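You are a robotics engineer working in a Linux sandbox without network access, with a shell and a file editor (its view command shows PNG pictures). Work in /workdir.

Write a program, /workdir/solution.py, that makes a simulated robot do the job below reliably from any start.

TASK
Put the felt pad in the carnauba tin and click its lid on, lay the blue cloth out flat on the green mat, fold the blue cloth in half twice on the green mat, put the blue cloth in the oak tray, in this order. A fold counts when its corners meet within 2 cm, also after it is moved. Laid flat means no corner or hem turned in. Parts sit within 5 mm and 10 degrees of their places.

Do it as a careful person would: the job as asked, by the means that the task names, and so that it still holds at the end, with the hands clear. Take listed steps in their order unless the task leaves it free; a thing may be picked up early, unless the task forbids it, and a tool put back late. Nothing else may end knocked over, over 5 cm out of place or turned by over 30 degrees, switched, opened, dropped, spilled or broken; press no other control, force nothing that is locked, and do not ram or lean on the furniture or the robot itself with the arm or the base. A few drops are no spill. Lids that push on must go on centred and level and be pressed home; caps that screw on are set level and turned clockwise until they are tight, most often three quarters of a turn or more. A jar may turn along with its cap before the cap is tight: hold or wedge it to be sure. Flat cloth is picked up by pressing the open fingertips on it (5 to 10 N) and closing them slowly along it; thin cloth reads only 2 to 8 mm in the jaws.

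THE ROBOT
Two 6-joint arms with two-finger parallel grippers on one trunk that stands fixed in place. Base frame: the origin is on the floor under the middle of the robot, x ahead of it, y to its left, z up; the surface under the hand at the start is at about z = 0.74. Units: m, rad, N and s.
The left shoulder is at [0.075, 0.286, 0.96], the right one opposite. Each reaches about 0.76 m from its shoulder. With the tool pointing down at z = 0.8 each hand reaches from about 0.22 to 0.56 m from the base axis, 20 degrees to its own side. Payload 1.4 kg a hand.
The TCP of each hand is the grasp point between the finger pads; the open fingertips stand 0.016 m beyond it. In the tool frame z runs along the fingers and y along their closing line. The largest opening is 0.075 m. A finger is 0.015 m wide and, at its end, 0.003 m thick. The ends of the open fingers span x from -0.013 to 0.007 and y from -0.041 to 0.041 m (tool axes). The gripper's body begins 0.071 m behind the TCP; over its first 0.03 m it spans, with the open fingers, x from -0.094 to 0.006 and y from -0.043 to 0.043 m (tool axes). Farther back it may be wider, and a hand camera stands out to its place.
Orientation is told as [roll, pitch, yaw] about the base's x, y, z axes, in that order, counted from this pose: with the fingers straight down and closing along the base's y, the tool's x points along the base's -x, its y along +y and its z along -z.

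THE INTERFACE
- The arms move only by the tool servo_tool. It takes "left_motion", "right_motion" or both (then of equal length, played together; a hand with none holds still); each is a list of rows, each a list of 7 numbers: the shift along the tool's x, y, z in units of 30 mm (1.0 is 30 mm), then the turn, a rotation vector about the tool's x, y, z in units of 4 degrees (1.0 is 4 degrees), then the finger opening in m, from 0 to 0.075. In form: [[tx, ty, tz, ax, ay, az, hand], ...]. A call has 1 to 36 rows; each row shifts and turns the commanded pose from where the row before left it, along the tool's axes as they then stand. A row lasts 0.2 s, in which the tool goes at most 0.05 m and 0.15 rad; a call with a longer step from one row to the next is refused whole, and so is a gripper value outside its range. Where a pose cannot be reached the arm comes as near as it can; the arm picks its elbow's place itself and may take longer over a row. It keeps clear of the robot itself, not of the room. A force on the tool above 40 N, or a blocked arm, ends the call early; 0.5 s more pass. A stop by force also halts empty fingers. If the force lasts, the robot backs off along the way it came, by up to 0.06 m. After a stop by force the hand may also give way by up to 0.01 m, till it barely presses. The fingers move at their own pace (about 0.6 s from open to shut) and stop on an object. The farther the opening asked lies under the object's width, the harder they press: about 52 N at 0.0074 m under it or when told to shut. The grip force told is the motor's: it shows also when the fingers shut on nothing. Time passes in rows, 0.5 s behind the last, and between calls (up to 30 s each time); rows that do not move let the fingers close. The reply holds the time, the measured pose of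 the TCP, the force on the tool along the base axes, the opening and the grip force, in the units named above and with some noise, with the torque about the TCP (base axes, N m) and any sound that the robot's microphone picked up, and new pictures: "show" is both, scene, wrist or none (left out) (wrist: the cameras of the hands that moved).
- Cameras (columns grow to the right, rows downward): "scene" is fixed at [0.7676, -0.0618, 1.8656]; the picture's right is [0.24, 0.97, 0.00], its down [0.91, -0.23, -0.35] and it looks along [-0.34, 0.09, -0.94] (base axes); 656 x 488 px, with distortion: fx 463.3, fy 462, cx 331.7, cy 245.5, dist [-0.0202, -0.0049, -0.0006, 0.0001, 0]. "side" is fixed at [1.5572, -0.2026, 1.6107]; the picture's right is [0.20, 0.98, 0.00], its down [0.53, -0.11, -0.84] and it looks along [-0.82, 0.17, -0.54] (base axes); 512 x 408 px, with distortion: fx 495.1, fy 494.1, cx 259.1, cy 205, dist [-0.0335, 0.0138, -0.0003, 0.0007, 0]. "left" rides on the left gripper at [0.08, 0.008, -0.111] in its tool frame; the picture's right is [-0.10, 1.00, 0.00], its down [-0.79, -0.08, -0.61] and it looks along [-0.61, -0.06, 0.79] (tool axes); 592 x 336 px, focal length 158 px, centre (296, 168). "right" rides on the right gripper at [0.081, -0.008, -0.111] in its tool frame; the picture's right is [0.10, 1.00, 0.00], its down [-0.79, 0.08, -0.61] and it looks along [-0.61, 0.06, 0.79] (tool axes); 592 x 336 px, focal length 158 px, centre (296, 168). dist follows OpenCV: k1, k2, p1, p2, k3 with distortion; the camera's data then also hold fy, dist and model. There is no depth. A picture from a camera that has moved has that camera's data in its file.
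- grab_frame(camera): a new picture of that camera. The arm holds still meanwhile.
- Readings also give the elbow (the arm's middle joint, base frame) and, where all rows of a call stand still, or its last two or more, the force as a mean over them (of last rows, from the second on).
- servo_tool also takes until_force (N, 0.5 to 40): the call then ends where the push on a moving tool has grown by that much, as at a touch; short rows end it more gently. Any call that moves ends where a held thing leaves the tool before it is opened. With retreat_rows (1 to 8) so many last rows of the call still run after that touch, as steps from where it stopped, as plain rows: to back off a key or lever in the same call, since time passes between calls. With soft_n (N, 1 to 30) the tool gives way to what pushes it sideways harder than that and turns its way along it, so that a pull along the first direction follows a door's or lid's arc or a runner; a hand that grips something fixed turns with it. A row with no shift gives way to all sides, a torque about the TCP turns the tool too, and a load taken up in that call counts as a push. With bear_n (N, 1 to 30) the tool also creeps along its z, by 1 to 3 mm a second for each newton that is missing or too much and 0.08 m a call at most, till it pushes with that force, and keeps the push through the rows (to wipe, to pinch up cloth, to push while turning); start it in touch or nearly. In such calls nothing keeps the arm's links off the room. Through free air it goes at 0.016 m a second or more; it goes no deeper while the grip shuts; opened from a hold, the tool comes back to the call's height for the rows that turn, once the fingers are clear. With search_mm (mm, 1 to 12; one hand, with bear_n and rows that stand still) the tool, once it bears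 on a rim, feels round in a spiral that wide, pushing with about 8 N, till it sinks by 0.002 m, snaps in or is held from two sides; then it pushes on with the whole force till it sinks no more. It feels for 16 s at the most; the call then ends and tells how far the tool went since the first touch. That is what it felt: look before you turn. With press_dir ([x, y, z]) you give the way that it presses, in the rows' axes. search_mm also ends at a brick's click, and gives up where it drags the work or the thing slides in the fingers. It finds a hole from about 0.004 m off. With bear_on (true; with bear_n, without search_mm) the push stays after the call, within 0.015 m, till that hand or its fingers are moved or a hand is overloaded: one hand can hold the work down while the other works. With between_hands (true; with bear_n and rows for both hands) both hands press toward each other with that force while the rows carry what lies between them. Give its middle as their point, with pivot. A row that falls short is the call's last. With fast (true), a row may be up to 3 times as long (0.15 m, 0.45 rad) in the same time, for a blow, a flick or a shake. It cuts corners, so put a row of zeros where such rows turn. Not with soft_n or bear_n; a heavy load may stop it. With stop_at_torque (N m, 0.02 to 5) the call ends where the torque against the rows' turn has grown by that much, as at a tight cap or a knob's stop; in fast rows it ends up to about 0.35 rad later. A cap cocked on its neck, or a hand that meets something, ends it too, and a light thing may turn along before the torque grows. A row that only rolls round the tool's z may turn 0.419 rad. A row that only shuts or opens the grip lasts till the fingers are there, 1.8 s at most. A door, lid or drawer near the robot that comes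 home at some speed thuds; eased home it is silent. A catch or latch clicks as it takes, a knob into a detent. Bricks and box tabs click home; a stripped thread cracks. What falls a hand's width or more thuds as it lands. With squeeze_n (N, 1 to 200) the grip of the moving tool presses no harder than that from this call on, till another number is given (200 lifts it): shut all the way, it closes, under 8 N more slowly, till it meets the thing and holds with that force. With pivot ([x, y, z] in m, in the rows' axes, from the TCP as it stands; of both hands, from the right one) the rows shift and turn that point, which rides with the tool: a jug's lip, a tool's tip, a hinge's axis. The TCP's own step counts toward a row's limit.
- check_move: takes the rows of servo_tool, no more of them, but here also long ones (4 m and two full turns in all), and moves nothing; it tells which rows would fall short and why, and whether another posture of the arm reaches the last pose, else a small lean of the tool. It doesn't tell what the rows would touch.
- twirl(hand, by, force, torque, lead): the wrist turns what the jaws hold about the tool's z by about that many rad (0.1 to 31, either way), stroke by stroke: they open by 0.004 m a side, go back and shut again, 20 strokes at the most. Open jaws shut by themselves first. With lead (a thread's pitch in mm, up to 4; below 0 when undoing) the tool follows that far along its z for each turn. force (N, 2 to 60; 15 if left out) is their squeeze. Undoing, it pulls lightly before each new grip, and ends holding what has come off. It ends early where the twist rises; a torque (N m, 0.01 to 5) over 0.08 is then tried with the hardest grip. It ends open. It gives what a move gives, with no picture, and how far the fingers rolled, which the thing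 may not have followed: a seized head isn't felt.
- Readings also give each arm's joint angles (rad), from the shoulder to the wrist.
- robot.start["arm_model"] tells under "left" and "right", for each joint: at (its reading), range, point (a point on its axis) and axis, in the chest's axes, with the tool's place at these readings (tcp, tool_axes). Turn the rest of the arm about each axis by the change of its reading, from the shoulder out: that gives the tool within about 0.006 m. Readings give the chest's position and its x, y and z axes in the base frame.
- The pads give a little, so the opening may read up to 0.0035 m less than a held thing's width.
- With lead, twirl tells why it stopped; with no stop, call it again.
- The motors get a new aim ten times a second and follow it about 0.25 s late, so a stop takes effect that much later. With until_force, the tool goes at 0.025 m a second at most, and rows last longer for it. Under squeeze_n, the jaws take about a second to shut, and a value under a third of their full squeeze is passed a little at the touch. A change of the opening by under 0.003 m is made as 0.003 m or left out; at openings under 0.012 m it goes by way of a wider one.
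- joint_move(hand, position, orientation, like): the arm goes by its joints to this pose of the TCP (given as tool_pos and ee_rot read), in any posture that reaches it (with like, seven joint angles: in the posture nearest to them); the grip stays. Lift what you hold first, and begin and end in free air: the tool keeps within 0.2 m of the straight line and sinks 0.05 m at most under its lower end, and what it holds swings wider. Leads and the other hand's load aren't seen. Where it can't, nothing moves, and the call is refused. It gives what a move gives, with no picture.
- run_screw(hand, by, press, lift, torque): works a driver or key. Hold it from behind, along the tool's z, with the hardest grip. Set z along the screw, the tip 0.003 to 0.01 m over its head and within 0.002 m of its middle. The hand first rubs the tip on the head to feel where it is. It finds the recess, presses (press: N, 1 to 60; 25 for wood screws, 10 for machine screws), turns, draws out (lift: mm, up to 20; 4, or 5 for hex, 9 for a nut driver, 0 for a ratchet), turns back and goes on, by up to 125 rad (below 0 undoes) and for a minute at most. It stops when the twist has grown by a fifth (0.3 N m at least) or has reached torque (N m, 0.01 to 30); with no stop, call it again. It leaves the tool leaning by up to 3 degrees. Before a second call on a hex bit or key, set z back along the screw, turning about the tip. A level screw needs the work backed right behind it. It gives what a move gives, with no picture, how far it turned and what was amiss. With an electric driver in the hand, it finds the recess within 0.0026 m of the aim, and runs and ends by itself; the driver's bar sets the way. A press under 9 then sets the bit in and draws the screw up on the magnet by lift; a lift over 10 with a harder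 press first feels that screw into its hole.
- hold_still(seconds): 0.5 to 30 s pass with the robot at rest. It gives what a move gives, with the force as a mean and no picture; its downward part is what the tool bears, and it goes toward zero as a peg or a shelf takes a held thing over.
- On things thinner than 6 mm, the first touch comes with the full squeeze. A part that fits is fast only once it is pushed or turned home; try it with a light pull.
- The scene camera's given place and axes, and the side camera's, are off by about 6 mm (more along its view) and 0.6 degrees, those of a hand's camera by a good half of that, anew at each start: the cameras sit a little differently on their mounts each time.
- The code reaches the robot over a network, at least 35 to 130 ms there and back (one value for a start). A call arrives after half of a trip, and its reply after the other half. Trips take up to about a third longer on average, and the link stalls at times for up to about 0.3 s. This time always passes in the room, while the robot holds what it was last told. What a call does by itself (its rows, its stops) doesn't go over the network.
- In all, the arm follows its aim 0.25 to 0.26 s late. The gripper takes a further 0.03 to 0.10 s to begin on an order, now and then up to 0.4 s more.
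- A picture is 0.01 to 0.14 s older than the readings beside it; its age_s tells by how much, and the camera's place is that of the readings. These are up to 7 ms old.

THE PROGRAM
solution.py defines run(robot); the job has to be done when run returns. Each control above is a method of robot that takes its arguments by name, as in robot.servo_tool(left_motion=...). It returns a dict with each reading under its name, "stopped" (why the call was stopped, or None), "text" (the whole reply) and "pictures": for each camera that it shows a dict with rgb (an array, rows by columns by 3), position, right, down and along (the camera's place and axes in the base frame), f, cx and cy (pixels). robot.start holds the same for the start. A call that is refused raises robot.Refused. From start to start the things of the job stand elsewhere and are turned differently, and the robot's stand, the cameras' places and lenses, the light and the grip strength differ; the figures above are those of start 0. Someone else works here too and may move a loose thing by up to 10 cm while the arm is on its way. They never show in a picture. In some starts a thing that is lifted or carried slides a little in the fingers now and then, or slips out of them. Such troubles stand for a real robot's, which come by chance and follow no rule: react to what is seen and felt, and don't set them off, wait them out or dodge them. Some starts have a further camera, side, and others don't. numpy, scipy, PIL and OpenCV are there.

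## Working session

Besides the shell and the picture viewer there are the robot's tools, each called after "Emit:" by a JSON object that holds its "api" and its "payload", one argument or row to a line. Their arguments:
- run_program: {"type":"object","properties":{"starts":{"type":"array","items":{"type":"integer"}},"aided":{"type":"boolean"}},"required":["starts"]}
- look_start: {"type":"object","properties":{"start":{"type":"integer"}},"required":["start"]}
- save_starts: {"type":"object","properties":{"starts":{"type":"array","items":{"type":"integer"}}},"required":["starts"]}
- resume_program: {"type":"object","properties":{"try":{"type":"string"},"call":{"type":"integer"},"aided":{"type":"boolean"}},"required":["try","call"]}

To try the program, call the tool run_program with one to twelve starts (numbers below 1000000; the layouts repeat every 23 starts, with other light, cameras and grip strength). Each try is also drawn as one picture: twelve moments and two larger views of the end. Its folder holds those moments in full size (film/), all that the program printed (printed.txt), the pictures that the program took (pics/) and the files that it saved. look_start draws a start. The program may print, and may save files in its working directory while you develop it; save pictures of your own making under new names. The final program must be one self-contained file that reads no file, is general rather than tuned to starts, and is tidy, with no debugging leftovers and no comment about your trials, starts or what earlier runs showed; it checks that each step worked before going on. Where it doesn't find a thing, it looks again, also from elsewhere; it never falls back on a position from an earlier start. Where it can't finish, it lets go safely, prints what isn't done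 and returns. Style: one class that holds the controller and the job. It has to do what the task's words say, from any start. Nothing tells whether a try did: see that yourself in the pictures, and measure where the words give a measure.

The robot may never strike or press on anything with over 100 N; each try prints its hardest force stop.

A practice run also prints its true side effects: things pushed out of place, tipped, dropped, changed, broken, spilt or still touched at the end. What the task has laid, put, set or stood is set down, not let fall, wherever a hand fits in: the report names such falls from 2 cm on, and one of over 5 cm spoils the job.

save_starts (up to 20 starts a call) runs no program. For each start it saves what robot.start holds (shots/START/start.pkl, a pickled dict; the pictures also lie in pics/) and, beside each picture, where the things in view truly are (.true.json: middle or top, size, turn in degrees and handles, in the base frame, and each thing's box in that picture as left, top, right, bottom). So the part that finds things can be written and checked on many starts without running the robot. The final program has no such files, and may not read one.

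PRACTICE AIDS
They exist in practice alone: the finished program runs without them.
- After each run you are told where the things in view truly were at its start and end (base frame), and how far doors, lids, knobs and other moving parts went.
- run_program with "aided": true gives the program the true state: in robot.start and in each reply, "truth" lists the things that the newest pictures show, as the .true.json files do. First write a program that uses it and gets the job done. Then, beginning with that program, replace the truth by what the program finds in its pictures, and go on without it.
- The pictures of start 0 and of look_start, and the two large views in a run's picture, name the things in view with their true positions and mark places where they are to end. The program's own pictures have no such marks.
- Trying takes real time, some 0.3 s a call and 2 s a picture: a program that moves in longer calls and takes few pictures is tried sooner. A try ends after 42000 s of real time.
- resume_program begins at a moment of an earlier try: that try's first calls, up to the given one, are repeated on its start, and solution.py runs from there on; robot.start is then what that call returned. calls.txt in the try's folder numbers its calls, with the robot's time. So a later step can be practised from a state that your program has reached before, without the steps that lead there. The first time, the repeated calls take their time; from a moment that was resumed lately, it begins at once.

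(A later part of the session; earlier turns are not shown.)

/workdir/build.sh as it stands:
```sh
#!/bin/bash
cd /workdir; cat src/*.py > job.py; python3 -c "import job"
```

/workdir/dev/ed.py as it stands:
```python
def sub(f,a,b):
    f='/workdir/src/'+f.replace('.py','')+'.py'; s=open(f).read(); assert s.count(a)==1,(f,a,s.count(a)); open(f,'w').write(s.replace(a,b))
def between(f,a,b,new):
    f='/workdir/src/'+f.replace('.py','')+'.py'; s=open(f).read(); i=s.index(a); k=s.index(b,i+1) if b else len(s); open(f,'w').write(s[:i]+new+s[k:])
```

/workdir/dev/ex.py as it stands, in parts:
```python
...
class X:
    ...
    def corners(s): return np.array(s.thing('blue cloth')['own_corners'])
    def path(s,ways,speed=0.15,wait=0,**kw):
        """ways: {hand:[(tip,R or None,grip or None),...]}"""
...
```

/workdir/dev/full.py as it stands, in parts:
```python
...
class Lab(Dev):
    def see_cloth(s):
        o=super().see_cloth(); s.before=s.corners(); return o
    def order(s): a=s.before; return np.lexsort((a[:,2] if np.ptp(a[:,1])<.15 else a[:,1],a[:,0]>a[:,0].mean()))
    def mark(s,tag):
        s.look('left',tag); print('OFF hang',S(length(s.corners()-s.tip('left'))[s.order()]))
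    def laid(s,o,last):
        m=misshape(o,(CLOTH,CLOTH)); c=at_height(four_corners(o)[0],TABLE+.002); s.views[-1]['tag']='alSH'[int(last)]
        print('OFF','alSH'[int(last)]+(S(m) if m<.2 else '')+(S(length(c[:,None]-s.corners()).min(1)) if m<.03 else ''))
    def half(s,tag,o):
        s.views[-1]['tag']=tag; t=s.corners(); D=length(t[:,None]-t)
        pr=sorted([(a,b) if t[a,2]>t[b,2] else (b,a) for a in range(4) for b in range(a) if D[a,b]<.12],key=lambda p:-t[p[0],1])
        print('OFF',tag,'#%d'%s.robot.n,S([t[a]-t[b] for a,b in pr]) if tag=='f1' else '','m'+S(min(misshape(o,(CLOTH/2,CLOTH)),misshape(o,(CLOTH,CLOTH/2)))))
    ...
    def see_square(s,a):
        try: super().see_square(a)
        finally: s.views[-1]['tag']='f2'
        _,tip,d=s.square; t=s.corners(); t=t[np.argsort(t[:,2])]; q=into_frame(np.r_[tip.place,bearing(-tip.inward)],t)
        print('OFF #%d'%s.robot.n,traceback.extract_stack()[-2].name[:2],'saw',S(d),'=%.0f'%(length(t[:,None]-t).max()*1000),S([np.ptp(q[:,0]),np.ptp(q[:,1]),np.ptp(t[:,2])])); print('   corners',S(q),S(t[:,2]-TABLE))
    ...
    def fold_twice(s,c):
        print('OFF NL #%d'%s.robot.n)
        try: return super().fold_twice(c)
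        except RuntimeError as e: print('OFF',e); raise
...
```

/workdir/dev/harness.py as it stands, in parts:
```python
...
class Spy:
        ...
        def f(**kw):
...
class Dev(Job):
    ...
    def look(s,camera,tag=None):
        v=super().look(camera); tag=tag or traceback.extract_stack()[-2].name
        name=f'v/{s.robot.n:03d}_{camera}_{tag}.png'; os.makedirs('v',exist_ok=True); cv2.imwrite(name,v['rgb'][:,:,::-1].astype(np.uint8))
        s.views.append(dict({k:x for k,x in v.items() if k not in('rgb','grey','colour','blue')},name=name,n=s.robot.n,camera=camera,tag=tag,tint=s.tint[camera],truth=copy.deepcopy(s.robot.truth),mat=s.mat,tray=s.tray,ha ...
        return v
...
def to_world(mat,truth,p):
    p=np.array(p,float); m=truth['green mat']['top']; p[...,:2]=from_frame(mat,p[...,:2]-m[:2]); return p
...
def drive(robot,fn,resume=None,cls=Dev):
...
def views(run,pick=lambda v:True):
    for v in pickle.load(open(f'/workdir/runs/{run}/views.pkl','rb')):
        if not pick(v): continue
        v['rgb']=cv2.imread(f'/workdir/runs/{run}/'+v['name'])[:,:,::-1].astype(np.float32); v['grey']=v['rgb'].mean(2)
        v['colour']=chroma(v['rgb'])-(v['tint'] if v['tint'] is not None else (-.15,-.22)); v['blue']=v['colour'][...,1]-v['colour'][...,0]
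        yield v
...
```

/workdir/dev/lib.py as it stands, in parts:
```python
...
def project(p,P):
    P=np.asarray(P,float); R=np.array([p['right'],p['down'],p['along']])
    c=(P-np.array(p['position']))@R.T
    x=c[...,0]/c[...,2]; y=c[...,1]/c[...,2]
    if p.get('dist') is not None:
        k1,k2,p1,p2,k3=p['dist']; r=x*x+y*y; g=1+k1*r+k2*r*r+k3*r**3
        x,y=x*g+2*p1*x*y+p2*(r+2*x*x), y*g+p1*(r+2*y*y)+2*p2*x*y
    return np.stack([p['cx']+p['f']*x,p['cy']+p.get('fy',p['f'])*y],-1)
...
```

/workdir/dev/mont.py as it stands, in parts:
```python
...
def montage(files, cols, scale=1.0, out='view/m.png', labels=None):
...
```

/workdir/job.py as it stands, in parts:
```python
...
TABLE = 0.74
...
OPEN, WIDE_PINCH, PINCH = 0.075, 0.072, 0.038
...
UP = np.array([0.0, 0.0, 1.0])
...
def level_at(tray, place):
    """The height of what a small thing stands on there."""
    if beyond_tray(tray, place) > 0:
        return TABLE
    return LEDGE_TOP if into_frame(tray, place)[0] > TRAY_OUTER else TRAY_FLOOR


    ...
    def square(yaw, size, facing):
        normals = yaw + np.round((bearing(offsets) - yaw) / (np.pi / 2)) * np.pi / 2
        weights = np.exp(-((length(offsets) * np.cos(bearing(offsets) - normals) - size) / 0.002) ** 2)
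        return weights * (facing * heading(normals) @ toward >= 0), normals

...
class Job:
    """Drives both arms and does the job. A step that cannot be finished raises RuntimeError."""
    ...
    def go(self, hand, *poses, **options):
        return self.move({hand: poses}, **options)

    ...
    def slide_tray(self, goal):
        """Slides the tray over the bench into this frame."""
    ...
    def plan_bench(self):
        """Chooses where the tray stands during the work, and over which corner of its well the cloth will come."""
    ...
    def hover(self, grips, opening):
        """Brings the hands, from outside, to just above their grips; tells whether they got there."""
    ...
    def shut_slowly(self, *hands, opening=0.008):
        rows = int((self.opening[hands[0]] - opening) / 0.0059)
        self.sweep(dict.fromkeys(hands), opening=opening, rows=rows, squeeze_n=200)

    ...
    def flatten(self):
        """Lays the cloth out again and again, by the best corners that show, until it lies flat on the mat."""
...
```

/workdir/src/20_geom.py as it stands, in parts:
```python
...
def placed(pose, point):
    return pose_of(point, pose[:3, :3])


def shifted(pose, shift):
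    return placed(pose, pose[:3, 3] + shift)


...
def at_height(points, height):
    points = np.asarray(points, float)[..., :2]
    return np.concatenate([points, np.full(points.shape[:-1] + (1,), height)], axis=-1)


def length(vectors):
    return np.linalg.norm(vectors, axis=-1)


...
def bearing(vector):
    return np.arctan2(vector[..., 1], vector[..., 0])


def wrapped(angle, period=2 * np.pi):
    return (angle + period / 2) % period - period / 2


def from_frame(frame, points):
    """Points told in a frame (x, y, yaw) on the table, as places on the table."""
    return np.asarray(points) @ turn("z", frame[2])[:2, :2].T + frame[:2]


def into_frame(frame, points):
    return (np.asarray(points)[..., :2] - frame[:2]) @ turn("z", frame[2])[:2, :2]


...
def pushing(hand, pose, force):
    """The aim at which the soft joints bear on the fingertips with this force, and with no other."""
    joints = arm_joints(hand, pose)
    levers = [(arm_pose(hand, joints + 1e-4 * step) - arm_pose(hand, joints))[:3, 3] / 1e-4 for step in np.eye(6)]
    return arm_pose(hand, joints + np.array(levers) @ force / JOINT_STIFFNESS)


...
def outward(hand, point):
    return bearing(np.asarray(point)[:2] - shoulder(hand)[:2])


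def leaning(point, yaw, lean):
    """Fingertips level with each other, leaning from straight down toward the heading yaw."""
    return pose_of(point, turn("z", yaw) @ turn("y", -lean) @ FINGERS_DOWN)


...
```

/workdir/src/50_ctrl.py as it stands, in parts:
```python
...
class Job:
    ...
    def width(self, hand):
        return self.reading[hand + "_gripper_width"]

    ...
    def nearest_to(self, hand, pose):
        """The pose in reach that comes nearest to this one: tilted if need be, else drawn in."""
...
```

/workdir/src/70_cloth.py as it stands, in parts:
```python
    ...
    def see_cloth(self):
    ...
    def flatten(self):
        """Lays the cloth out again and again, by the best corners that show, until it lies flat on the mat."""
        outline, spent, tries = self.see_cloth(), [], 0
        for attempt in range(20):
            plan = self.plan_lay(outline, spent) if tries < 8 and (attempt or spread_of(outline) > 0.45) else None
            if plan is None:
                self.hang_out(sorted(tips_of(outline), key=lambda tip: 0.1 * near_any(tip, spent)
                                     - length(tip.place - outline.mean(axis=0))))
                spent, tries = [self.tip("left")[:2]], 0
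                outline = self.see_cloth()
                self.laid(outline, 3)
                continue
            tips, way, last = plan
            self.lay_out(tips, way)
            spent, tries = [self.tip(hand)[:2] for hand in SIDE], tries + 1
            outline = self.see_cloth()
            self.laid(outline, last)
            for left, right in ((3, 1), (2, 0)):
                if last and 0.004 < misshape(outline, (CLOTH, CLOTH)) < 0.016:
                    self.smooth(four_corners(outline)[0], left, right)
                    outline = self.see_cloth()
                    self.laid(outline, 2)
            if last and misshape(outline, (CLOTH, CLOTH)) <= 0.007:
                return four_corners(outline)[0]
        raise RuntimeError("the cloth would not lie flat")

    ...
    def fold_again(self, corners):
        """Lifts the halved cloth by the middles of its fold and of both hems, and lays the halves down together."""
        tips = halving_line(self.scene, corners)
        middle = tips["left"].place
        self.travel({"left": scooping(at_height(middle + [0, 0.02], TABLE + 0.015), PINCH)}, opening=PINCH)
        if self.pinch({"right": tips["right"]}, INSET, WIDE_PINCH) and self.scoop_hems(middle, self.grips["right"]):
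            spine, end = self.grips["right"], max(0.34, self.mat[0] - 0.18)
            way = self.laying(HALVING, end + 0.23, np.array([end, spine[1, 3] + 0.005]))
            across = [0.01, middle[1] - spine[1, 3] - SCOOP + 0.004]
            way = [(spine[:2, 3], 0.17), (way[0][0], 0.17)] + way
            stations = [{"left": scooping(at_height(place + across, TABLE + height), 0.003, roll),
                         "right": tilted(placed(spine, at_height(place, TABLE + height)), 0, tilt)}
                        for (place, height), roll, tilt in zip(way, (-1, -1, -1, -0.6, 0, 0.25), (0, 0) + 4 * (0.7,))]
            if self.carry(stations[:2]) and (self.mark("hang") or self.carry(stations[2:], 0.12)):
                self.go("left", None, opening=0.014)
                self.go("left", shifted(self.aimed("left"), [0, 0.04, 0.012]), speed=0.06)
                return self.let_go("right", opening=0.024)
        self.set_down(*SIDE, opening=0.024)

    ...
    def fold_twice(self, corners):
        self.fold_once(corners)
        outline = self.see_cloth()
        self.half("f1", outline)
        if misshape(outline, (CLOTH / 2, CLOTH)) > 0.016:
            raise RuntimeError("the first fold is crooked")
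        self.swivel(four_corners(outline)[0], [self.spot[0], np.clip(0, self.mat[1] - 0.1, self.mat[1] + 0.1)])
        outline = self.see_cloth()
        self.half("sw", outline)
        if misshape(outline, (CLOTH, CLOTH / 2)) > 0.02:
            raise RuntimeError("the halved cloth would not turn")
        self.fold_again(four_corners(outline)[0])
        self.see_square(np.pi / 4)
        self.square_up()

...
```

```bash
cd /workdir/dev; python3 - <<'E'
from ed import *
sub('70_cloth','                self.laid(outline, 3)\n','')
sub('70_cloth','            self.laid(outline, last)\n','')
sub('70_cloth','                    self.laid(outline, 2)\n','')
sub('70_cloth','        self.half("f1", outline)\n','')
sub('70_cloth','        self.half("sw", outline)\n','')
sub('70_cloth','(self.mark("hang") or self.carry(stations[2:], 0.12))','self.carry(stations[2:], 0.12)')
s=open('full.py').read()
s=s.replace('''        o=super().see_cloth(); s.before=s.corners(); return o
''','''        o=super().see_cloth(); s.before=s.corners(); did=s.__dict__.pop('did',None)
        if did in('f1','sw'): s.half(did,o)
        elif did is not None: s.laid(o,did)
        return o
    def plan_lay(s,*a):
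        p=super().plan_lay(*a); s.did=3 if p is None else p[2]; return p
    def hang_out(s,*a): s.did=3; super().hang_out(*a)
    def smooth(s,*a): s.did=2; super().smooth(*a)
    def fold_once(s,*a): s.did='f1'; super().fold_once(*a)
    def swivel(s,*a): s.did='sw'; super().swivel(*a)
    def carry(s,st,*a):
        r=super().carry(st,*a)
        if len(st)==2 and traceback.extract_stack()[-2].name=='fold_again': s.mark('hang')
        return r
''').replace("t=s.corners(); t=t[np.argsort(t[:,2])]; q=","t=s.corners(); q=")
open('full.py','w').write(s)
E
cd ..; ./build.sh; cat dev/bar.py | tail -90; grep -n "def tow" -A22 src_old_093/70_cloth.py
```

```text
def bar(j,ent=-.004,off=.005,deep=.042,rolls=(-1.1,-.6,0,.25),hang=.17,tl=1.17,x0=.56,x1=.33,lift=.05,inset=.02,cant=.5,dy=.036,up=0.):
    c,d=j.half('sw'); tips=halving_line(j.scene,c); H=tips['left'].place; op=.04
    g={'right':j.grip_at('right',tips['right'],inset,.1)}; R=g['right']
    j.travel({'left':blade(at_height(H+[ent,.015],TABLE+.012),1.1,op),'right':shifted(R,.03*UP)},opening=op)
    j.hover(g,WIDE_PINCH); j.nip(g,.02,7)
    j.go('right',tilted(shifted(R,[0,.01,lift]),np.pi/2,cant)); j.mark('one')
    j.settle({'left':blade(at_height(H+[ent,.005],TABLE+.003),1.1,op)},tries=2)
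    j.go('left',*[pushing('left',blade(at_height(H+[a,b],TABLE),1.1,op),-2*UP) for a,b in ((ent,.005),(ent,-deep+.008),(off,-deep))],speed=.06)
    inn=at_height(H+[off,-deep],TABLE+.002)
    j.settle({'left':blade(inn+[0,0,.003],1.1,op)},tries=1); j.snap('in','left')
    def st(dx,h,roll=0.,t=0.,o=.003,dy=dy):
        return {'left':blade(inn+[dx,dy,h+up],tl,o,roll),'right':tilted(shifted(R,[dx,0.005,h]),0,t)}
    j.carry([st(0,.04,o=op,dy=.008)])
    j.sweep({'left':st(0,.04,dy=.008)['left']},opening=.003,rows=6,squeeze_n=200)
    print('OFF w%.1f g%.0f'%(j.width('left')*1000,j.reading['left_grasp_force']))
    way=j.laying(HALVING,x0,np.array([x1,0])); x=H[0]
    j.carry([st(0,hang,rolls[0]),st(way[0][0][0]-x,hang,rolls[0])]); j.snap('hang','left')
    print('OFF hang',S((j.corners()-j.tip('right'))[j.order()]),S(j.tip('left')-j.tip('right')))
    j.carry([st(p[0]-x,h,r,.7) for (p,h),r in zip(way,rolls)],.12); j.snap('laid','left')
    print('OFF laid',S((j.corners()-j.tip('right'))[j.order()][:,:2]))
    j.go('left',None,opening=.014)
    j.go('left',shifted(j.aimed('left'),[0,.04,.012]),speed=.06)
    j.let_go('right',opening=.024)
    j.square('f2',j.see_square(-2.36))
def edge(j): return carried(j.pose('left'),[.007,j.width('left')/2+.002,0])
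def fix(j,ids,back=.042,depth=.02,h=.01):
    def pairs(tag):
        j.snap(tag,'left'); t=j.corners(); print('OFF',tag,S((t[ids]-t[ids[:2]].mean(0))[:,:2])); return t[ids[:2]].mean(0),t[ids[2:]].mean(0)
    b,t=pairs('f0'); e=edge(j); op=.016
    j.go('left',blade(e,1.17,op,.1),opening=op,rows=2)
    p=at_height(t[:2]+[-back,-depth],TABLE+h)
    j.go('left',blade(p,1.17,op),speed=.06); b,t=pairs('slid')
    j.go('left',blade(p,1.17,.003),opening=.003,rows=2); j.go('left',None,opening=.003); b,t=pairs('held'); print('OFF w%.1f g%.0f'%(j.width('left')*1000,j.reading['left_grasp_force']))
    q=edge(j)+at_height(b-t,0); q[2]=TABLE+h
    j.go('left',blade(q+.012*UP,1.17,.003),blade(q,1.17,.003),speed=.05); j.settle({'left':blade(q,1.17,.003)},tries=1); pairs('moved')
    j.go('left',blade(q,1.1,.012),opening=.012,rows=2); j.go('left',blade(q+[0,.04,0],1.1,.012),speed=.06); pairs('out')
    j.let_go('right',opening=.024)
    j.square('f2',j.see_square(-2.36))
def spread(j,tag,a):
    j.snap(tag,'right'); t=j.corners(); f=np.r_[t.mean(0)[:2],a]; print('OFF',tag,S(into_frame(f,t)[:,1]),'=%.0f'%(length(t[:,None]-t).max()*1000)); return t
def jog(j,d=.02,overs=(0,.008,.016),lean=.25):
    c=j.see_square(-2.36); j.square('f2',c); t=j.corners(); a=bearing(t.mean(0)[:2]-c[0]); q=into_frame(np.r_[c[0],a],t)
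    p=from_frame(np.r_[c[0],a],[q[:,0].mean()-d+.007,(q[:,1].min()+q[:,1].max())/2])
    g=j.reaching('right',at_height(p,TABLE),lean,a); j.hover({'right':g},OPEN); spread(j,'over',a)
    j.go('right',g,pushing('right',g,-2*UP),rows=2)
    for o in overs:
        j.go('right',None,opening=2*d-o,rows=4); spread(j,'shut',a)
        j.go('right',None,opening=.07,rows=1); spread(j,'open',a)
    j.withdraw('right'); j.square('f2',j.see_square(-2.36))
def push(j,ids):
    def pairs(tag):
        j.snap(tag,'scene'); t=j.corners(); print('OFF',tag,S(edge(j)-e),S((t[ids]-t[ids[:2]].mean(0))[:,:2]))
    e=edge(j); pairs('p'); j.let_go('right',opening=.024); pairs('p')
    for k in (0,1,2,3,4,3):
        j.go('left',blade(at_height(e+[.008*k,0,0],TABLE+.01),1.17,.003,0),rows=2); pairs('p')
    q=edge(j); j.go('left',blade(q,1.1,.012),opening=.012,rows=2); j.go('left',blade(q+[0,.04,0],1.1,.012),speed=.06); pairs('p')
def jog2(j,d=.018,lean=.1,hs=(.07,.12)):
  for h in hs:
    c=j.see_square(-2.36); j.square('f2',c); t=j.corners(); a=bearing(t.mean(0)[:2]-c[0]); q=into_frame(np.r_[c[0],a],t)
    p=from_frame(np.r_[c[0],a],[q[:,0].mean()-d+.007,(q[:,1].min()+q[:,1].max())/2]); u=at_height(heading(a),0); v=at_height(heading(a+np.pi/2),0)
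    g=j.reaching('right',at_height(p,TABLE),lean,a); j.hover({'right':g},OPEN)
    j.go('right',g,pushing('right',g,-3*UP),rows=2)
    j.go('right',None,opening=.014,rows=8); j.go('right',shifted(g,.002*UP))
    for o in (.009,.007,.005,.0035):
        if j.reading['right_grasp_force']<3: j.go('right',None,opening=o)
    print('OFF w%.1f g%.0f'%(j.width('right')*1000,j.reading['right_grasp_force'])); spread(j,'shut',a)
    up=tilted(shifted(g,h*UP-.3*h*u),a,.3)
    j.go('right',up,shifted(up,.02*v),shifted(up,-.02*v),up,shifted(up,-.02*UP),up); spread(j,'up',a)
    j.go('right',shifted(g,.01*u+.006*UP),speed=.1); j.go('right',None,opening=.05); spread(j,'open',a)
    j.withdraw('right')
  j.square('f2',j.see_square(-2.36))
def tow2(j,d=.022,lean=.1,h=.06):
    c=j.line_up(j.see_square(.785)); c=np.roll(c,2,axis=0); j.square('f2',c); t=j.corners(); a=bearing(t.mean(0)[:2]-c[0]); q=into_frame(np.r_[c[0],a],t)
    p=from_frame(np.r_[c[0],a],[q[:,0].mean()-d+.007,(q[:,1].min()+q[:,1].max())/2]); u=at_height(heading(a),0)
    f=outward('right',(p+j.tray[:2])/2); yaw=f+wrapped(a-f,np.pi); flip=abs(wrapped(yaw-a))>1; print('OFF yaw',round(yaw,2),round(a,2))
    if flip: p=p+.002*heading(a)
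    g=j.reaching('right',at_height(p,TABLE),0.,yaw); j.hover({'right':g},OPEN)
    j.go('right',g,pushing('right',g,-3*UP),rows=2)
    j.go('right',None,opening=.014,rows=8); j.go('right',shifted(g,.002*UP))
    for o in (.009,.007,.0055,.0045,.0035):
        if j.reading['right_grasp_force']<1.5: j.go('right',None,opening=o)
    print('OFF w%.1f g%.0f'%(j.width('right')*1000,j.reading['right_grasp_force'])); spread(j,'shut',a)
    back=heading(j.tray[2]+j.entry); T=j.tray[:2]
    j.carry([{'right':placed(g,at_height(p,TABLE+z))} for p,z in ((p,h),(T+.05*back,h))],.08); j.snap('up','scene')
    j.carry([{'right':placed(g,at_height(p,TABLE+z))} for p,z in ((T-.03*back,.04),(T-.088*back,.014))],.08); spread(j,'up',a)
    j.go('right',None,opening=.04); spread(j,'open',a); j.withdraw('right')
    c=j.see_square(a+np.pi); j.square('f2',c)
    P=placed(g,at_height(j.corners().mean(0)[:2]+.008*back,TRAY_FLOOR+.008)); j.travel({'right':shifted(P,.03*UP-.04*u)},opening=.008)
    j.go('right',shifted(P,.003*UP-.04*u),P,pushing('right',P,-3*UP),speed=.05,rows=2); j.go('right',shifted(P,.04*UP)); spread(j,'open',a)
    j.square('f2',j.see_square(a+np.pi))
273:    def tow(self, corners, inset=0.02, opening=0.042, high=0.044, twist=np.pi / 2):
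274-        """Draws the folded cloth by its closed corner, low over a corner of the tray, into the well."""
275-        tip = corner_tip(corners, 0)
276-        facing = outward("right", (tip.place + self.tray[:2]) / 2)
277-        tip = tip._replace(yaw=facing + wrapped(bearing(tip.inward) + twist - facing, np.pi))
278-        if self.pinch({"right": tip}, inset, opening, 0.0):
279-            grip, back = self.grips["right"], heading(self.tray[2] + self.entry)
280-            way = [(grip[:2, 3] - 0.015 * back, high), (self.tray[:2] + 0.05 * back, high),
281-                   (self.tray[:2] - 0.03 * back, 0.035), (self.tray[:2] - 0.085 * back, 0.018)]
282-            self.mark("towed")
283-            self.carry([{"right": placed(grip, at_height(place, TABLE + height))} for place, height in way], 0.08)
284-            self.mark("towed")
285-        self.let_go("right", opening=0.024)
286-
287-    def see_square(self, closed):
288-        """Corners of the folded cloth, beginning with the closed one, which lies at about this bearing."""
289-        corners = four_corners(self.see_cloth())[0]
290-        return np.roll(corners, -np.argmax(corners @ heading(closed)), axis=0)
291-
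292-    def line_up(self, corners):
293-        way = self.tray[2] + self.entry
294-        start = self.tray[:2] + RUN_UP * heading(way)
295-        for _ in range(3):
```

```bash
cd /workdir; cat src/20_geom.py; cat dev/mont.py
```

```text
# ---------------------------------------------------------------- geometry

def turn(axis, angle):
    """Rotation about the x, y or z axis."""
    i, j = {"x": (1, 2), "y": (2, 0), "z": (0, 1)}[axis]
    matrix = np.eye(3)
    matrix[i, i] = matrix[j, j] = np.cos(angle)
    matrix[j, i], matrix[i, j] = np.sin(angle), -np.sin(angle)
    return matrix


def pose_of(point, axes):
    pose = np.eye(4)
    pose[:3, :3], pose[:3, 3] = axes, point
    return pose


def nudge(values):
    """The pose made by a shift and a rotation vector."""
    return pose_of(values[:3], cv2.Rodrigues(np.array(values[3:6], float))[0])


def placed(pose, point):
    return pose_of(point, pose[:3, :3])


def shifted(pose, shift):
    return placed(pose, pose[:3, 3] + shift)


def raised(poses, height):
    return {hand: shifted(pose, height * UP) for hand, pose in poses.items()}


def yaw_of(pose):
    """The heading of a tool, counted as if it were swung upright."""
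    axes = pose[:3, :3] @ FINGERS_DOWN
    return np.arctan2(axes[1, 0] - axes[0, 1], axes[0, 0] + axes[1, 1])


def carried(pose, points):
    return np.asarray(points) @ pose[:3, :3].T + pose[:3, 3]


def turn_between(first, second):
    return Rotation.from_matrix(first[:3, :3].T @ second[:3, :3]).as_rotvec()


def blend(first, second, part):
    axes = first[:3, :3] @ cv2.Rodrigues(turn_between(first, second) * part)[0]
    return pose_of(first[:3, 3] * (1 - part) + second[:3, 3] * part, axes)


def at_height(points, height):
    points = np.asarray(points, float)[..., :2]
    return np.concatenate([points, np.full(points.shape[:-1] + (1,), height)], axis=-1)


def length(vectors):
    return np.linalg.norm(vectors, axis=-1)


def unit(vectors):
    return vectors / (length(vectors)[..., None] + 1e-12)


def heading(angle):
    return np.stack([np.cos(angle), np.sin(angle)], axis=-1)


def bearing(vector):
    return np.arctan2(vector[..., 1], vector[..., 0])


def wrapped(angle, period=2 * np.pi):
    return (angle + period / 2) % period - period / 2


def from_frame(frame, points):
    """Points told in a frame (x, y, yaw) on the table, as places on the table."""
    return np.asarray(points) @ turn("z", frame[2])[:2, :2].T + frame[:2]


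def into_frame(frame, points):
    return (np.asarray(points)[..., :2] - frame[:2]) @ turn("z", frame[2])[:2, :2]


def rectangle(frame, size):
    """Corners in the order near right, far right, far left, near left (at yaw 0)."""
    return from_frame(frame, np.array([[-1, -1], [1, -1], [1, 1], [-1, 1]]) * np.asarray(size) / 2)


def line_between(poses):
    """The middle, bearing and length of the line from the right hand's pose to the left's."""
    left, right = (poses[hand][:2, 3] for hand in SIDE)
    return (left + right) / 2, bearing(left - right), length(left - right)


def sides_of(corners):
    return zip(corners, np.roll(corners, -1, axis=0))


def aside(first, second, points):
    """How far points lie to the left of the line from first to second."""
    return (points - first) @ heading(bearing(second - first) + np.pi / 2)


# ---------------------------------------------------------------- arms

def shoulder(hand):
    return np.array([0.06, 0.3 * SIDE[hand], 0.96])


def arm_pose(hand, joints):
    side = SIDE[hand]
    slopes = np.array([joints[1], joints[1] + joints[2] - ELBOW_SET, joints[1:4].sum()])
    links = np.array([UPPER_ARM, FOREARM, WRIST])
    swing = turn("z", -side * joints[0])
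    wrist = swing @ [0.02 + links @ np.sin(slopes), 0, links @ np.cos(slopes)]
    axes = (swing @ turn("y", slopes[2] - np.pi) @ turn("x", side * (joints[4] - np.pi / 2))
            @ turn("z", side * joints[5]) @ FINGERS_DOWN)
    return pose_of(shoulder(hand) + wrist + axes @ TIP_FROM_WRIST, axes)


def arm_joints(hand, pose):
    side = SIDE[hand]
    wrist = carried(pose, -TIP_FROM_WRIST) - shoulder(hand)
    swing = bearing(wrist)
    axes = turn("z", -swing) @ pose[:3, :3] @ FINGERS_DOWN
    lean = -np.arctan2(axes[0, 2], axes[2, 2])
    tilt = -np.arcsin(np.clip(axes[1, 2], -1, 1))
    roll = np.arctan2(axes[1, 0], axes[1, 1])
    out = length(wrist[:2]) - 0.02 - WRIST * np.sin(lean)
    up = wrist[2] + WRIST * np.cos(lean)
    cosine = (out ** 2 + up ** 2 - UPPER_ARM ** 2 - FOREARM ** 2) / (2 * UPPER_ARM * FOREARM)
    bend = np.arccos(np.clip(cosine, -1, 1))
    lift = np.arctan2(out, up) - np.arctan2(FOREARM * np.sin(bend), UPPER_ARM + FOREARM * np.cos(bend))
    elbow = bend + ELBOW_SET
    return np.array([-side * swing, lift, elbow, np.pi - lean - lift - elbow,
                     np.pi / 2 + side * tilt, side * roll])


def reaches(hand, pose):
    joints = arm_joints(hand, pose)
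    return bool((joints > JOINTS_LOW).all() and (joints < JOINTS_HIGH).all())


def within_limits(hand, pose):
    joints, low = arm_joints(hand, pose), JOINTS_LOW - JOINTS_SPARE
    drawn_in = max(0, low[2] - joints[2]) * np.array([0, -0.5, 1, -0.5, 0, 0])
    return arm_pose(hand, np.clip(joints + drawn_in, low, JOINTS_HIGH + JOINTS_SPARE))


def has_room(pose):
    """Whether a hand and its camera keep clear of the bench and of the robot's chest."""
    (x, y, z), camera = pose[:3, 3], carried(pose, HAND_CAMERA)
    off_chest = z > 0.9 or min(abs(y), abs(camera[1])) > 0.48 or (x > 0.235 and camera[0] > 0.183)
    return off_chest and camera[2] > TABLE + 0.03


def true_pose(hand, joints, errors):
    """Where the hand is when its joints read so."""
    wrist_load = 1.3 * np.sin(joints[1:4].sum())
    elbow_load = wrist_load + 5 * np.sin(joints[1] + joints[2] - ELBOW_SET)
    shoulder_load = elbow_load + 8 * np.sin(joints[1])
    sag = [0, errors[6] * shoulder_load, errors[7] * elbow_load,
           errors[8] * wrist_load + errors[9] * np.tanh(10 * wrist_load), 0, 0]
    pose = shifted(arm_pose(hand, joints + errors[:6] + sag), -shoulder(hand))
    return shifted(nudge(errors[10:16]) @ pose, shoulder(hand))


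def pushing(hand, pose, force):
    """The aim at which the soft joints bear on the fingertips with this force, and with no other."""
    joints = arm_joints(hand, pose)
    levers = [(arm_pose(hand, joints + 1e-4 * step) - arm_pose(hand, joints))[:3, 3] / 1e-4 for step in np.eye(6)]
    return arm_pose(hand, joints + np.array(levers) @ force / JOINT_STIFFNESS)


def row_between(first, second, opening):
    """The row of servo_tool that leads from one pose to the next."""
    tcp = [0, 0, -TIP_BEYOND_TCP]
    shift = (carried(second, tcp) - carried(first, tcp)) @ first[:3, :3]
    return np.r_[shift / ROW_SHIFT, turn_between(first, second) / ROW_TURN, np.clip(opening, 0, OPEN)].tolist()


def rows_between(first, second, speed):
    return 1 + int(max(length(second[:3, 3] - first[:3, 3]) / (speed * ROW_TIME),
                       length(turn_between(first, second)) / 0.14))


def calmed(track):
    """A track of (pose, opening) averaged over one swing of the hanging cloth, so that it sets off none."""
    track = track[:1] + track + track[-1:] * 2
    points = ndimage.uniform_filter1d([pose[:3, 3] for pose, _ in track], 5, axis=0, mode="nearest")
    return [(placed(pose, point), opening) for (pose, opening), point in zip(track, points)]


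def outward(hand, point):
    return bearing(np.asarray(point)[:2] - shoulder(hand)[:2])


def leaning(point, yaw, lean):
    """Fingertips level with each other, leaning from straight down toward the heading yaw."""
    return pose_of(point, turn("z", yaw) @ turn("y", -lean) @ FINGERS_DOWN)


def turned(pose, angle):
    return pose_of(pose[:3, 3], turn("z", angle) @ pose[:3, :3])


def tilted(pose, toward, angle):
    return pose_of(pose[:3, 3], turn("z", toward) @ turn("y", -angle) @ turn("z", -toward) @ pose[:3, :3])



def scooping(point, opening, roll=0.0):
    """The left hand lying low on its side, pointing right, with the near corner of its lower finger at the point."""
    pose = turned(tilted(leaning(point, 0, 0), -np.pi / 2, 1.13), 0.2) @ nudge([0, 0, 0, 0, 0, roll])
    return shifted(pose, pose[:3, :3] @ [-0.007, -0.002 - opening / 2, 0])

import sys, cv2, numpy as np
def montage(files, cols, scale=1.0, out='view/m.png', labels=None):
    ims=[cv2.imread(f) if isinstance(f,str) else f for f in files]
    ims=[cv2.resize(i,None,fx=scale,fy=scale,interpolation=cv2.INTER_AREA if scale<1 else cv2.INTER_CUBIC) for i in ims]
    h=max(i.shape[0] for i in ims); w=max(i.shape[1] for i in ims)
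    rows=(len(ims)+cols-1)//cols
    M=np.zeros((rows*h,cols*w,3),np.uint8)
    for k,i in enumerate(ims):
        if labels: cv2.putText(i,str(labels[k]),(3,14),0,0.5,(0,0,255),1,cv2.LINE_AA)
        M[k//cols*h:k//cols*h+i.shape[0],k%cols*w:k%cols*w+i.shape[1]]=i
    cv2.imwrite(out,M)
if __name__=='__main__':
    montage(sys.argv[4:],int(sys.argv[2]),float(sys.argv[3]),sys.argv[1],labels=[f.split('/')[-1][:-4] for f in sys.argv[4:]])
```

```bash
cd /workdir; cat > dev/al.py <<'E'
from full import *
def rep(j,tag,cam='right'):
    j.look(cam,'al'); j.views[-1]['label']=tag; t=j.corners()[j.ids]; q=into_frame(j.F,t); h=into_frame(j.F,j.tip('right'))
    print('OFF\n'[:3],tag.ljust(6),S(np.c_[q,t[:,2]-TABLE]),'=%.0f'%(length(t[:,None]-t).max()*1000),'h',S(np.r_[h,j.tip('right')[2]-TABLE]),'w%.1f g%.0f'%(j.width('right')*1000,j.reading['right_grasp_force']))
def begin(j,a=np.pi/4):
    Job.see_square(j,a); tip=j.square.tip; j.F=np.r_[tip.place,bearing(-tip.inward)]
    if not hasattr(j,'ids'): j.ids=np.argsort(j.corners()[:,2])
    rep(j,'saw%.0f'%(1000*j.square.apart),'scene'); return tip
def study(j,depth=.015,h=.07,inn=.035,wig=.025,end=(.008,.006),lean=0.,force=3):
    tip=j.square.tip; place=tip.place+depth*tip.inward; facing=outward('right',place); level=level_at(j.tray,place)
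    grip=j.nearest_to('right',leaning(at_height(place,level),facing+wrapped(bearing(tip.inward)-facing,np.pi),lean)); print('OFF lean %.2f'%np.arccos(-grip[2,2]))
    j.hover({'right':grip},OPEN); j.go('right',grip,pushing('right',grip,-force*UP),rows=2); rep(j,'press')
    j.shut_slowly('right',opening=.014); rep(j,'14')
    j.go('right',shifted(grip,.002*UP))
    for o in (0.009, 0.007, 0.0055, 0.0045, 0.0035):
        if j.reading['right_grasp_force']<1.5: j.go('right',None,opening=o)
    rep(j,'shut'); f=np.r_[tip.place,bearing(tip.inward)]
    def to(*st): j.carry([{'right':placed(grip,at_height(from_frame(f,s[:2]),level+s[2]))} for s in st],.08)
    to((inn,0,h)); rep(j,'up')
    if wig: to((inn,wig,h),(inn,-wig,h),(inn,0,h)); rep(j,'wig')
    to((end[0],0,end[1])); rep(j,'down'); j.go('right',None,opening=.04); rep(j,'open')
    place=j.tip('right')[:2]-.007*tip.inward
    pat=j.nearest_to('right',placed(grip,at_height(place,level+.008))); inside=shifted(pat,at_height(.04*tip.inward,.004))
    j.go('right',shifted(pat,.035*UP)); rep(j,'off'); j.go('right',shifted(inside,.03*UP),opening=.008,rows=3)
    j.go('right',inside,pat,pushing('right',pat,-3*UP),speed=.06,rows=2); rep(j,'pat'); j.go('right',shifted(pat,.04*UP)); rep(j,'end')
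    begin(j,j.F[2])
E
cat > dev/av.py <<'E'
# av.py cols size runs: crops round the open corner
import sys; sys.path.insert(0,'/workdir/dev')
from harness import *
from mont import montage
S=int(sys.argv[2]); L=[]
for r in sys.argv[3:]:
  for v in views(r,lambda v:v['tag']=='al'):
    t=to_world(v['mat'],v['truth'],v['truth']['blue cloth']['own_corners']); p=project(v,t); c=p.mean(0); R=45
    if not np.isfinite(c).all(): continue
    M=np.array([[S/2/R,0,S/2-c[0]*S/2/R],[0,S/2/R,S/2-c[1]*S/2/R]]); im=cv2.warpAffine(v['rgb'][:,:,::-1].astype(np.uint8),M,(S,S),flags=cv2.INTER_CUBIC)
    for q in p: cv2.circle(im,tuple(int(x) for x in M@np.r_[q,1]),1,(0,0,255),-1)
    L.append((im,v.get('label','')))
montage([x[0] for x in L],int(sys.argv[1]),1,labels=[x[1] for x in L])
E
cat > solution.py <<'E'
import sys; sys.path.insert(0,'/workdir/dev')
from al import *
def exp(j):
    begin(j); study(j); study(j)
def run(robot): drive(robot,exp,resume=('096_start5',247),cls=Lab)
E
grep -n "^24[5-8]\|^ *24[5-8]" runs/096_start5/calls.txt | cut -c1-150; head -3 runs/096_start5/calls.txt | cut -c1-200
```

```text
245:245 494.0 s servo_tool
246:246 499.4 s servo_tool
247:247 499.5 s grab_frame
248:248 504.2 s servo_tool
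1 0.1 s grab_frame
2 0.2 s grab_frame
3 4.5 s servo_tool
```

Emit:
{"api": "resume_program", "payload": {
  "try": "096_start5",
  "call": 247,
  "aided": true
}}

```text
start 5: the program ran to its end; ended at 590 s after 65 calls; force stops 0; side effects: none; picture: runs/097_start5/film.png
truly, at the start (base frame, m): felt pad middle [0.456, -0.479, 0.757], turned -21.0 degrees; carnauba tin lid middle [0.469, -0.628, 0.765], turned -111.0 degrees; blue cloth middle [0.556, 0.204, 0.76], its own corners [[0.527, 0.264, 0.741], [0.475, 0.183, 0.753], [0.625, 0.195, 0.741], [0.6, 0.32, 0.741]], 22% lying open; green mat top [0.52, -0.13, 0.74], turned -90.0 degrees; oak tray top [0.483, -0.466, 0.748], turned -21.0 degrees; carnauba wax tin middle [0.38, -0.594, 0.769], turned -21.0 degrees; oak tray middle [0.468, -0.505, 0.756], turned -21.0 degrees
truly, at the end (base frame, m): felt pad middle [0.423, -0.595, 0.777], turned -30.0 degrees; carnauba tin lid middle [0.422, -0.594, 0.787], turned -72.0 degrees; blue cloth middle [0.431, -0.011, 0.745], its own corners [[0.511, 0.071, 0.75], [0.505, 0.072, 0.741], [0.519, 0.053, 0.746], [0.507, 0.058, 0.741]], 26% lying open; green mat top [0.52, -0.13, 0.74], turned -90.0 degrees; oak tray top [0.523, -0.465, 0.748], turned -21.0 degrees; carnauba wax tin middle [0.422, -0.594, 0.769], turned -12.0 degrees; oak tray middle [0.508, -0.505, 0.756], turned -21.0 degrees
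 real 181 cpu 2
```

```bash
cd /workdir; grep -h "^OFF\|EXC" runs/097_*/log.txt | cut -c5-; python3 dev/av.py 7 200 097_start5
```

```text
saw35  [[-6,14,1],[1,12,5],[1,-17,8],[1,3,11]] =33 h [-592,-281,241] w75.0 g0
lean 0.32
press  [[-6,14,1],[1,12,5],[1,-17,8],[1,3,11]] =33 h [-15,-1,3] w75.0 g0
14     [[-16,-1,1],[-12,-2,6],[-10,-5,5],[-5,2,19]] =21 h [-15,-2,2] w14.0 g0
shut   [[-14,-1,1],[-11,-1,7],[-9,-2,7],[-4,0,21]] =22 h [-13,-1,3] w5.0 g2
up     [[-39,-2,66],[-35,-2,70],[-33,-2,70],[-27,0,84]] =21 h [-34,-2,65] w5.0 g2
wig    [[-40,3,67],[-36,4,71],[-34,3,71],[-28,4,85]] =22 h [-35,1,65] w5.0 g1
down   [[-14,2,5],[-7,1,14],[-4,0,14],[0,2,28]] =27 h [-8,-1,10] w5.0 g2
open   [[-8,8,9],[0,5,13],[-5,-10,2],[5,2,26]] =28 h [-8,-1,8] w39.8 g0
off    [[-7,8,8],[2,6,14],[-1,-6,9],[5,3,27]] =23 h [-1,0,43] w39.8 g0
pat    [[10,6,1],[17,15,2],[1,-15,1],[20,10,11]] =34 h [-4,-1,8] w7.6 g0
end    [[10,8,1],[16,14,3],[7,-10,1],[20,11,11]] =27 h [-2,-1,43] w7.6 g0
saw9   [[-7,-5,1],[-1,1,3],[-11,-22,1],[3,-2,11]] =27 h [-626,-255,241] w74.8 g0
lean 0.40
press  [[-7,-5,1],[-1,1,3],[-11,-22,1],[3,-2,11]] =27 h [-16,-2,3] w74.8 g0
14     [[-19,-8,1],[-12,-2,5],[-12,-10,5],[-2,-2,18]] =25 h [-16,-4,2] w14.0 g0
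shut   [[-15,-4,4],[-9,-3,4],[-8,-4,5],[0,-1,19]] =21 h [-13,-3,3] w4.8 g6
up     [[-39,-2,67],[-34,-1,67],[-33,-3,68],[-25,1,82]] =21 h [-35,-3,65] w4.8 g6
wig    [[-40,4,68],[-34,5,68],[-33,3,69],[-24,6,83]] =22 h [-36,0,66] w4.8 g6
down   [[-9,-1,8],[-3,0,9],[-2,-2,10],[6,1,23]] =21 h [-8,-1,8] w4.8 g6
open   [[-3,-2,1],[2,4,4],[1,-11,6],[8,6,20]] =23 h [-7,-1,9] w39.8 g0
off    [[-3,-2,1],[2,4,4],[1,-11,6],[8,6,20]] =23 h [-1,-2,36] w39.8 g0
pat    [[1,2,0],[9,16,1],[7,-9,1],[13,10,10]] =26 h [-2,-3,8] w8.4 g0
end    [[1,2,1],[9,14,1],[7,-9,6],[13,10,10]] =24 h [-3,-2,40] w8.4 g0
saw23  [[-8,0,1],[0,12,1],[-2,-12,6],[4,7,10]] =24 h [-645,-232,238] w75.0 g0
```

View /workdir/view/m.png

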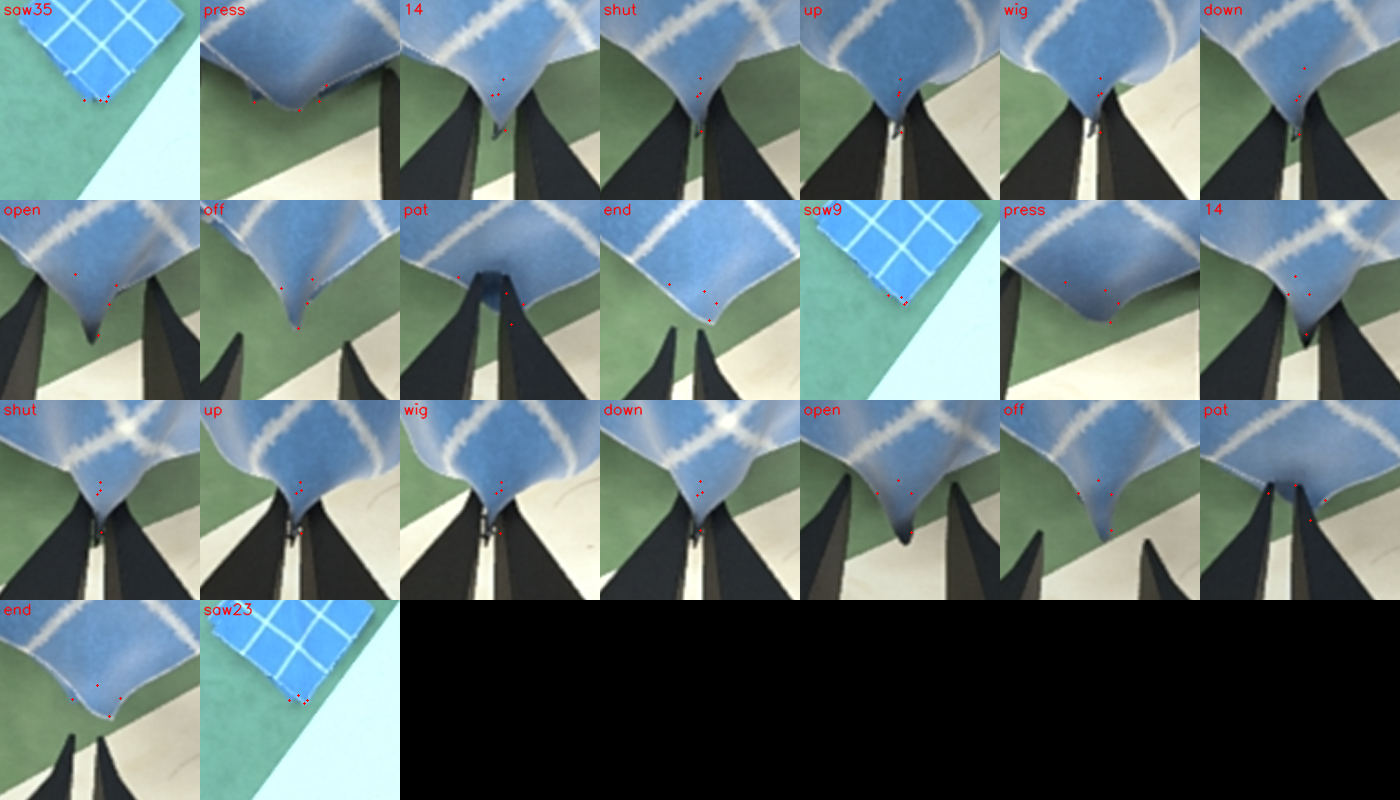

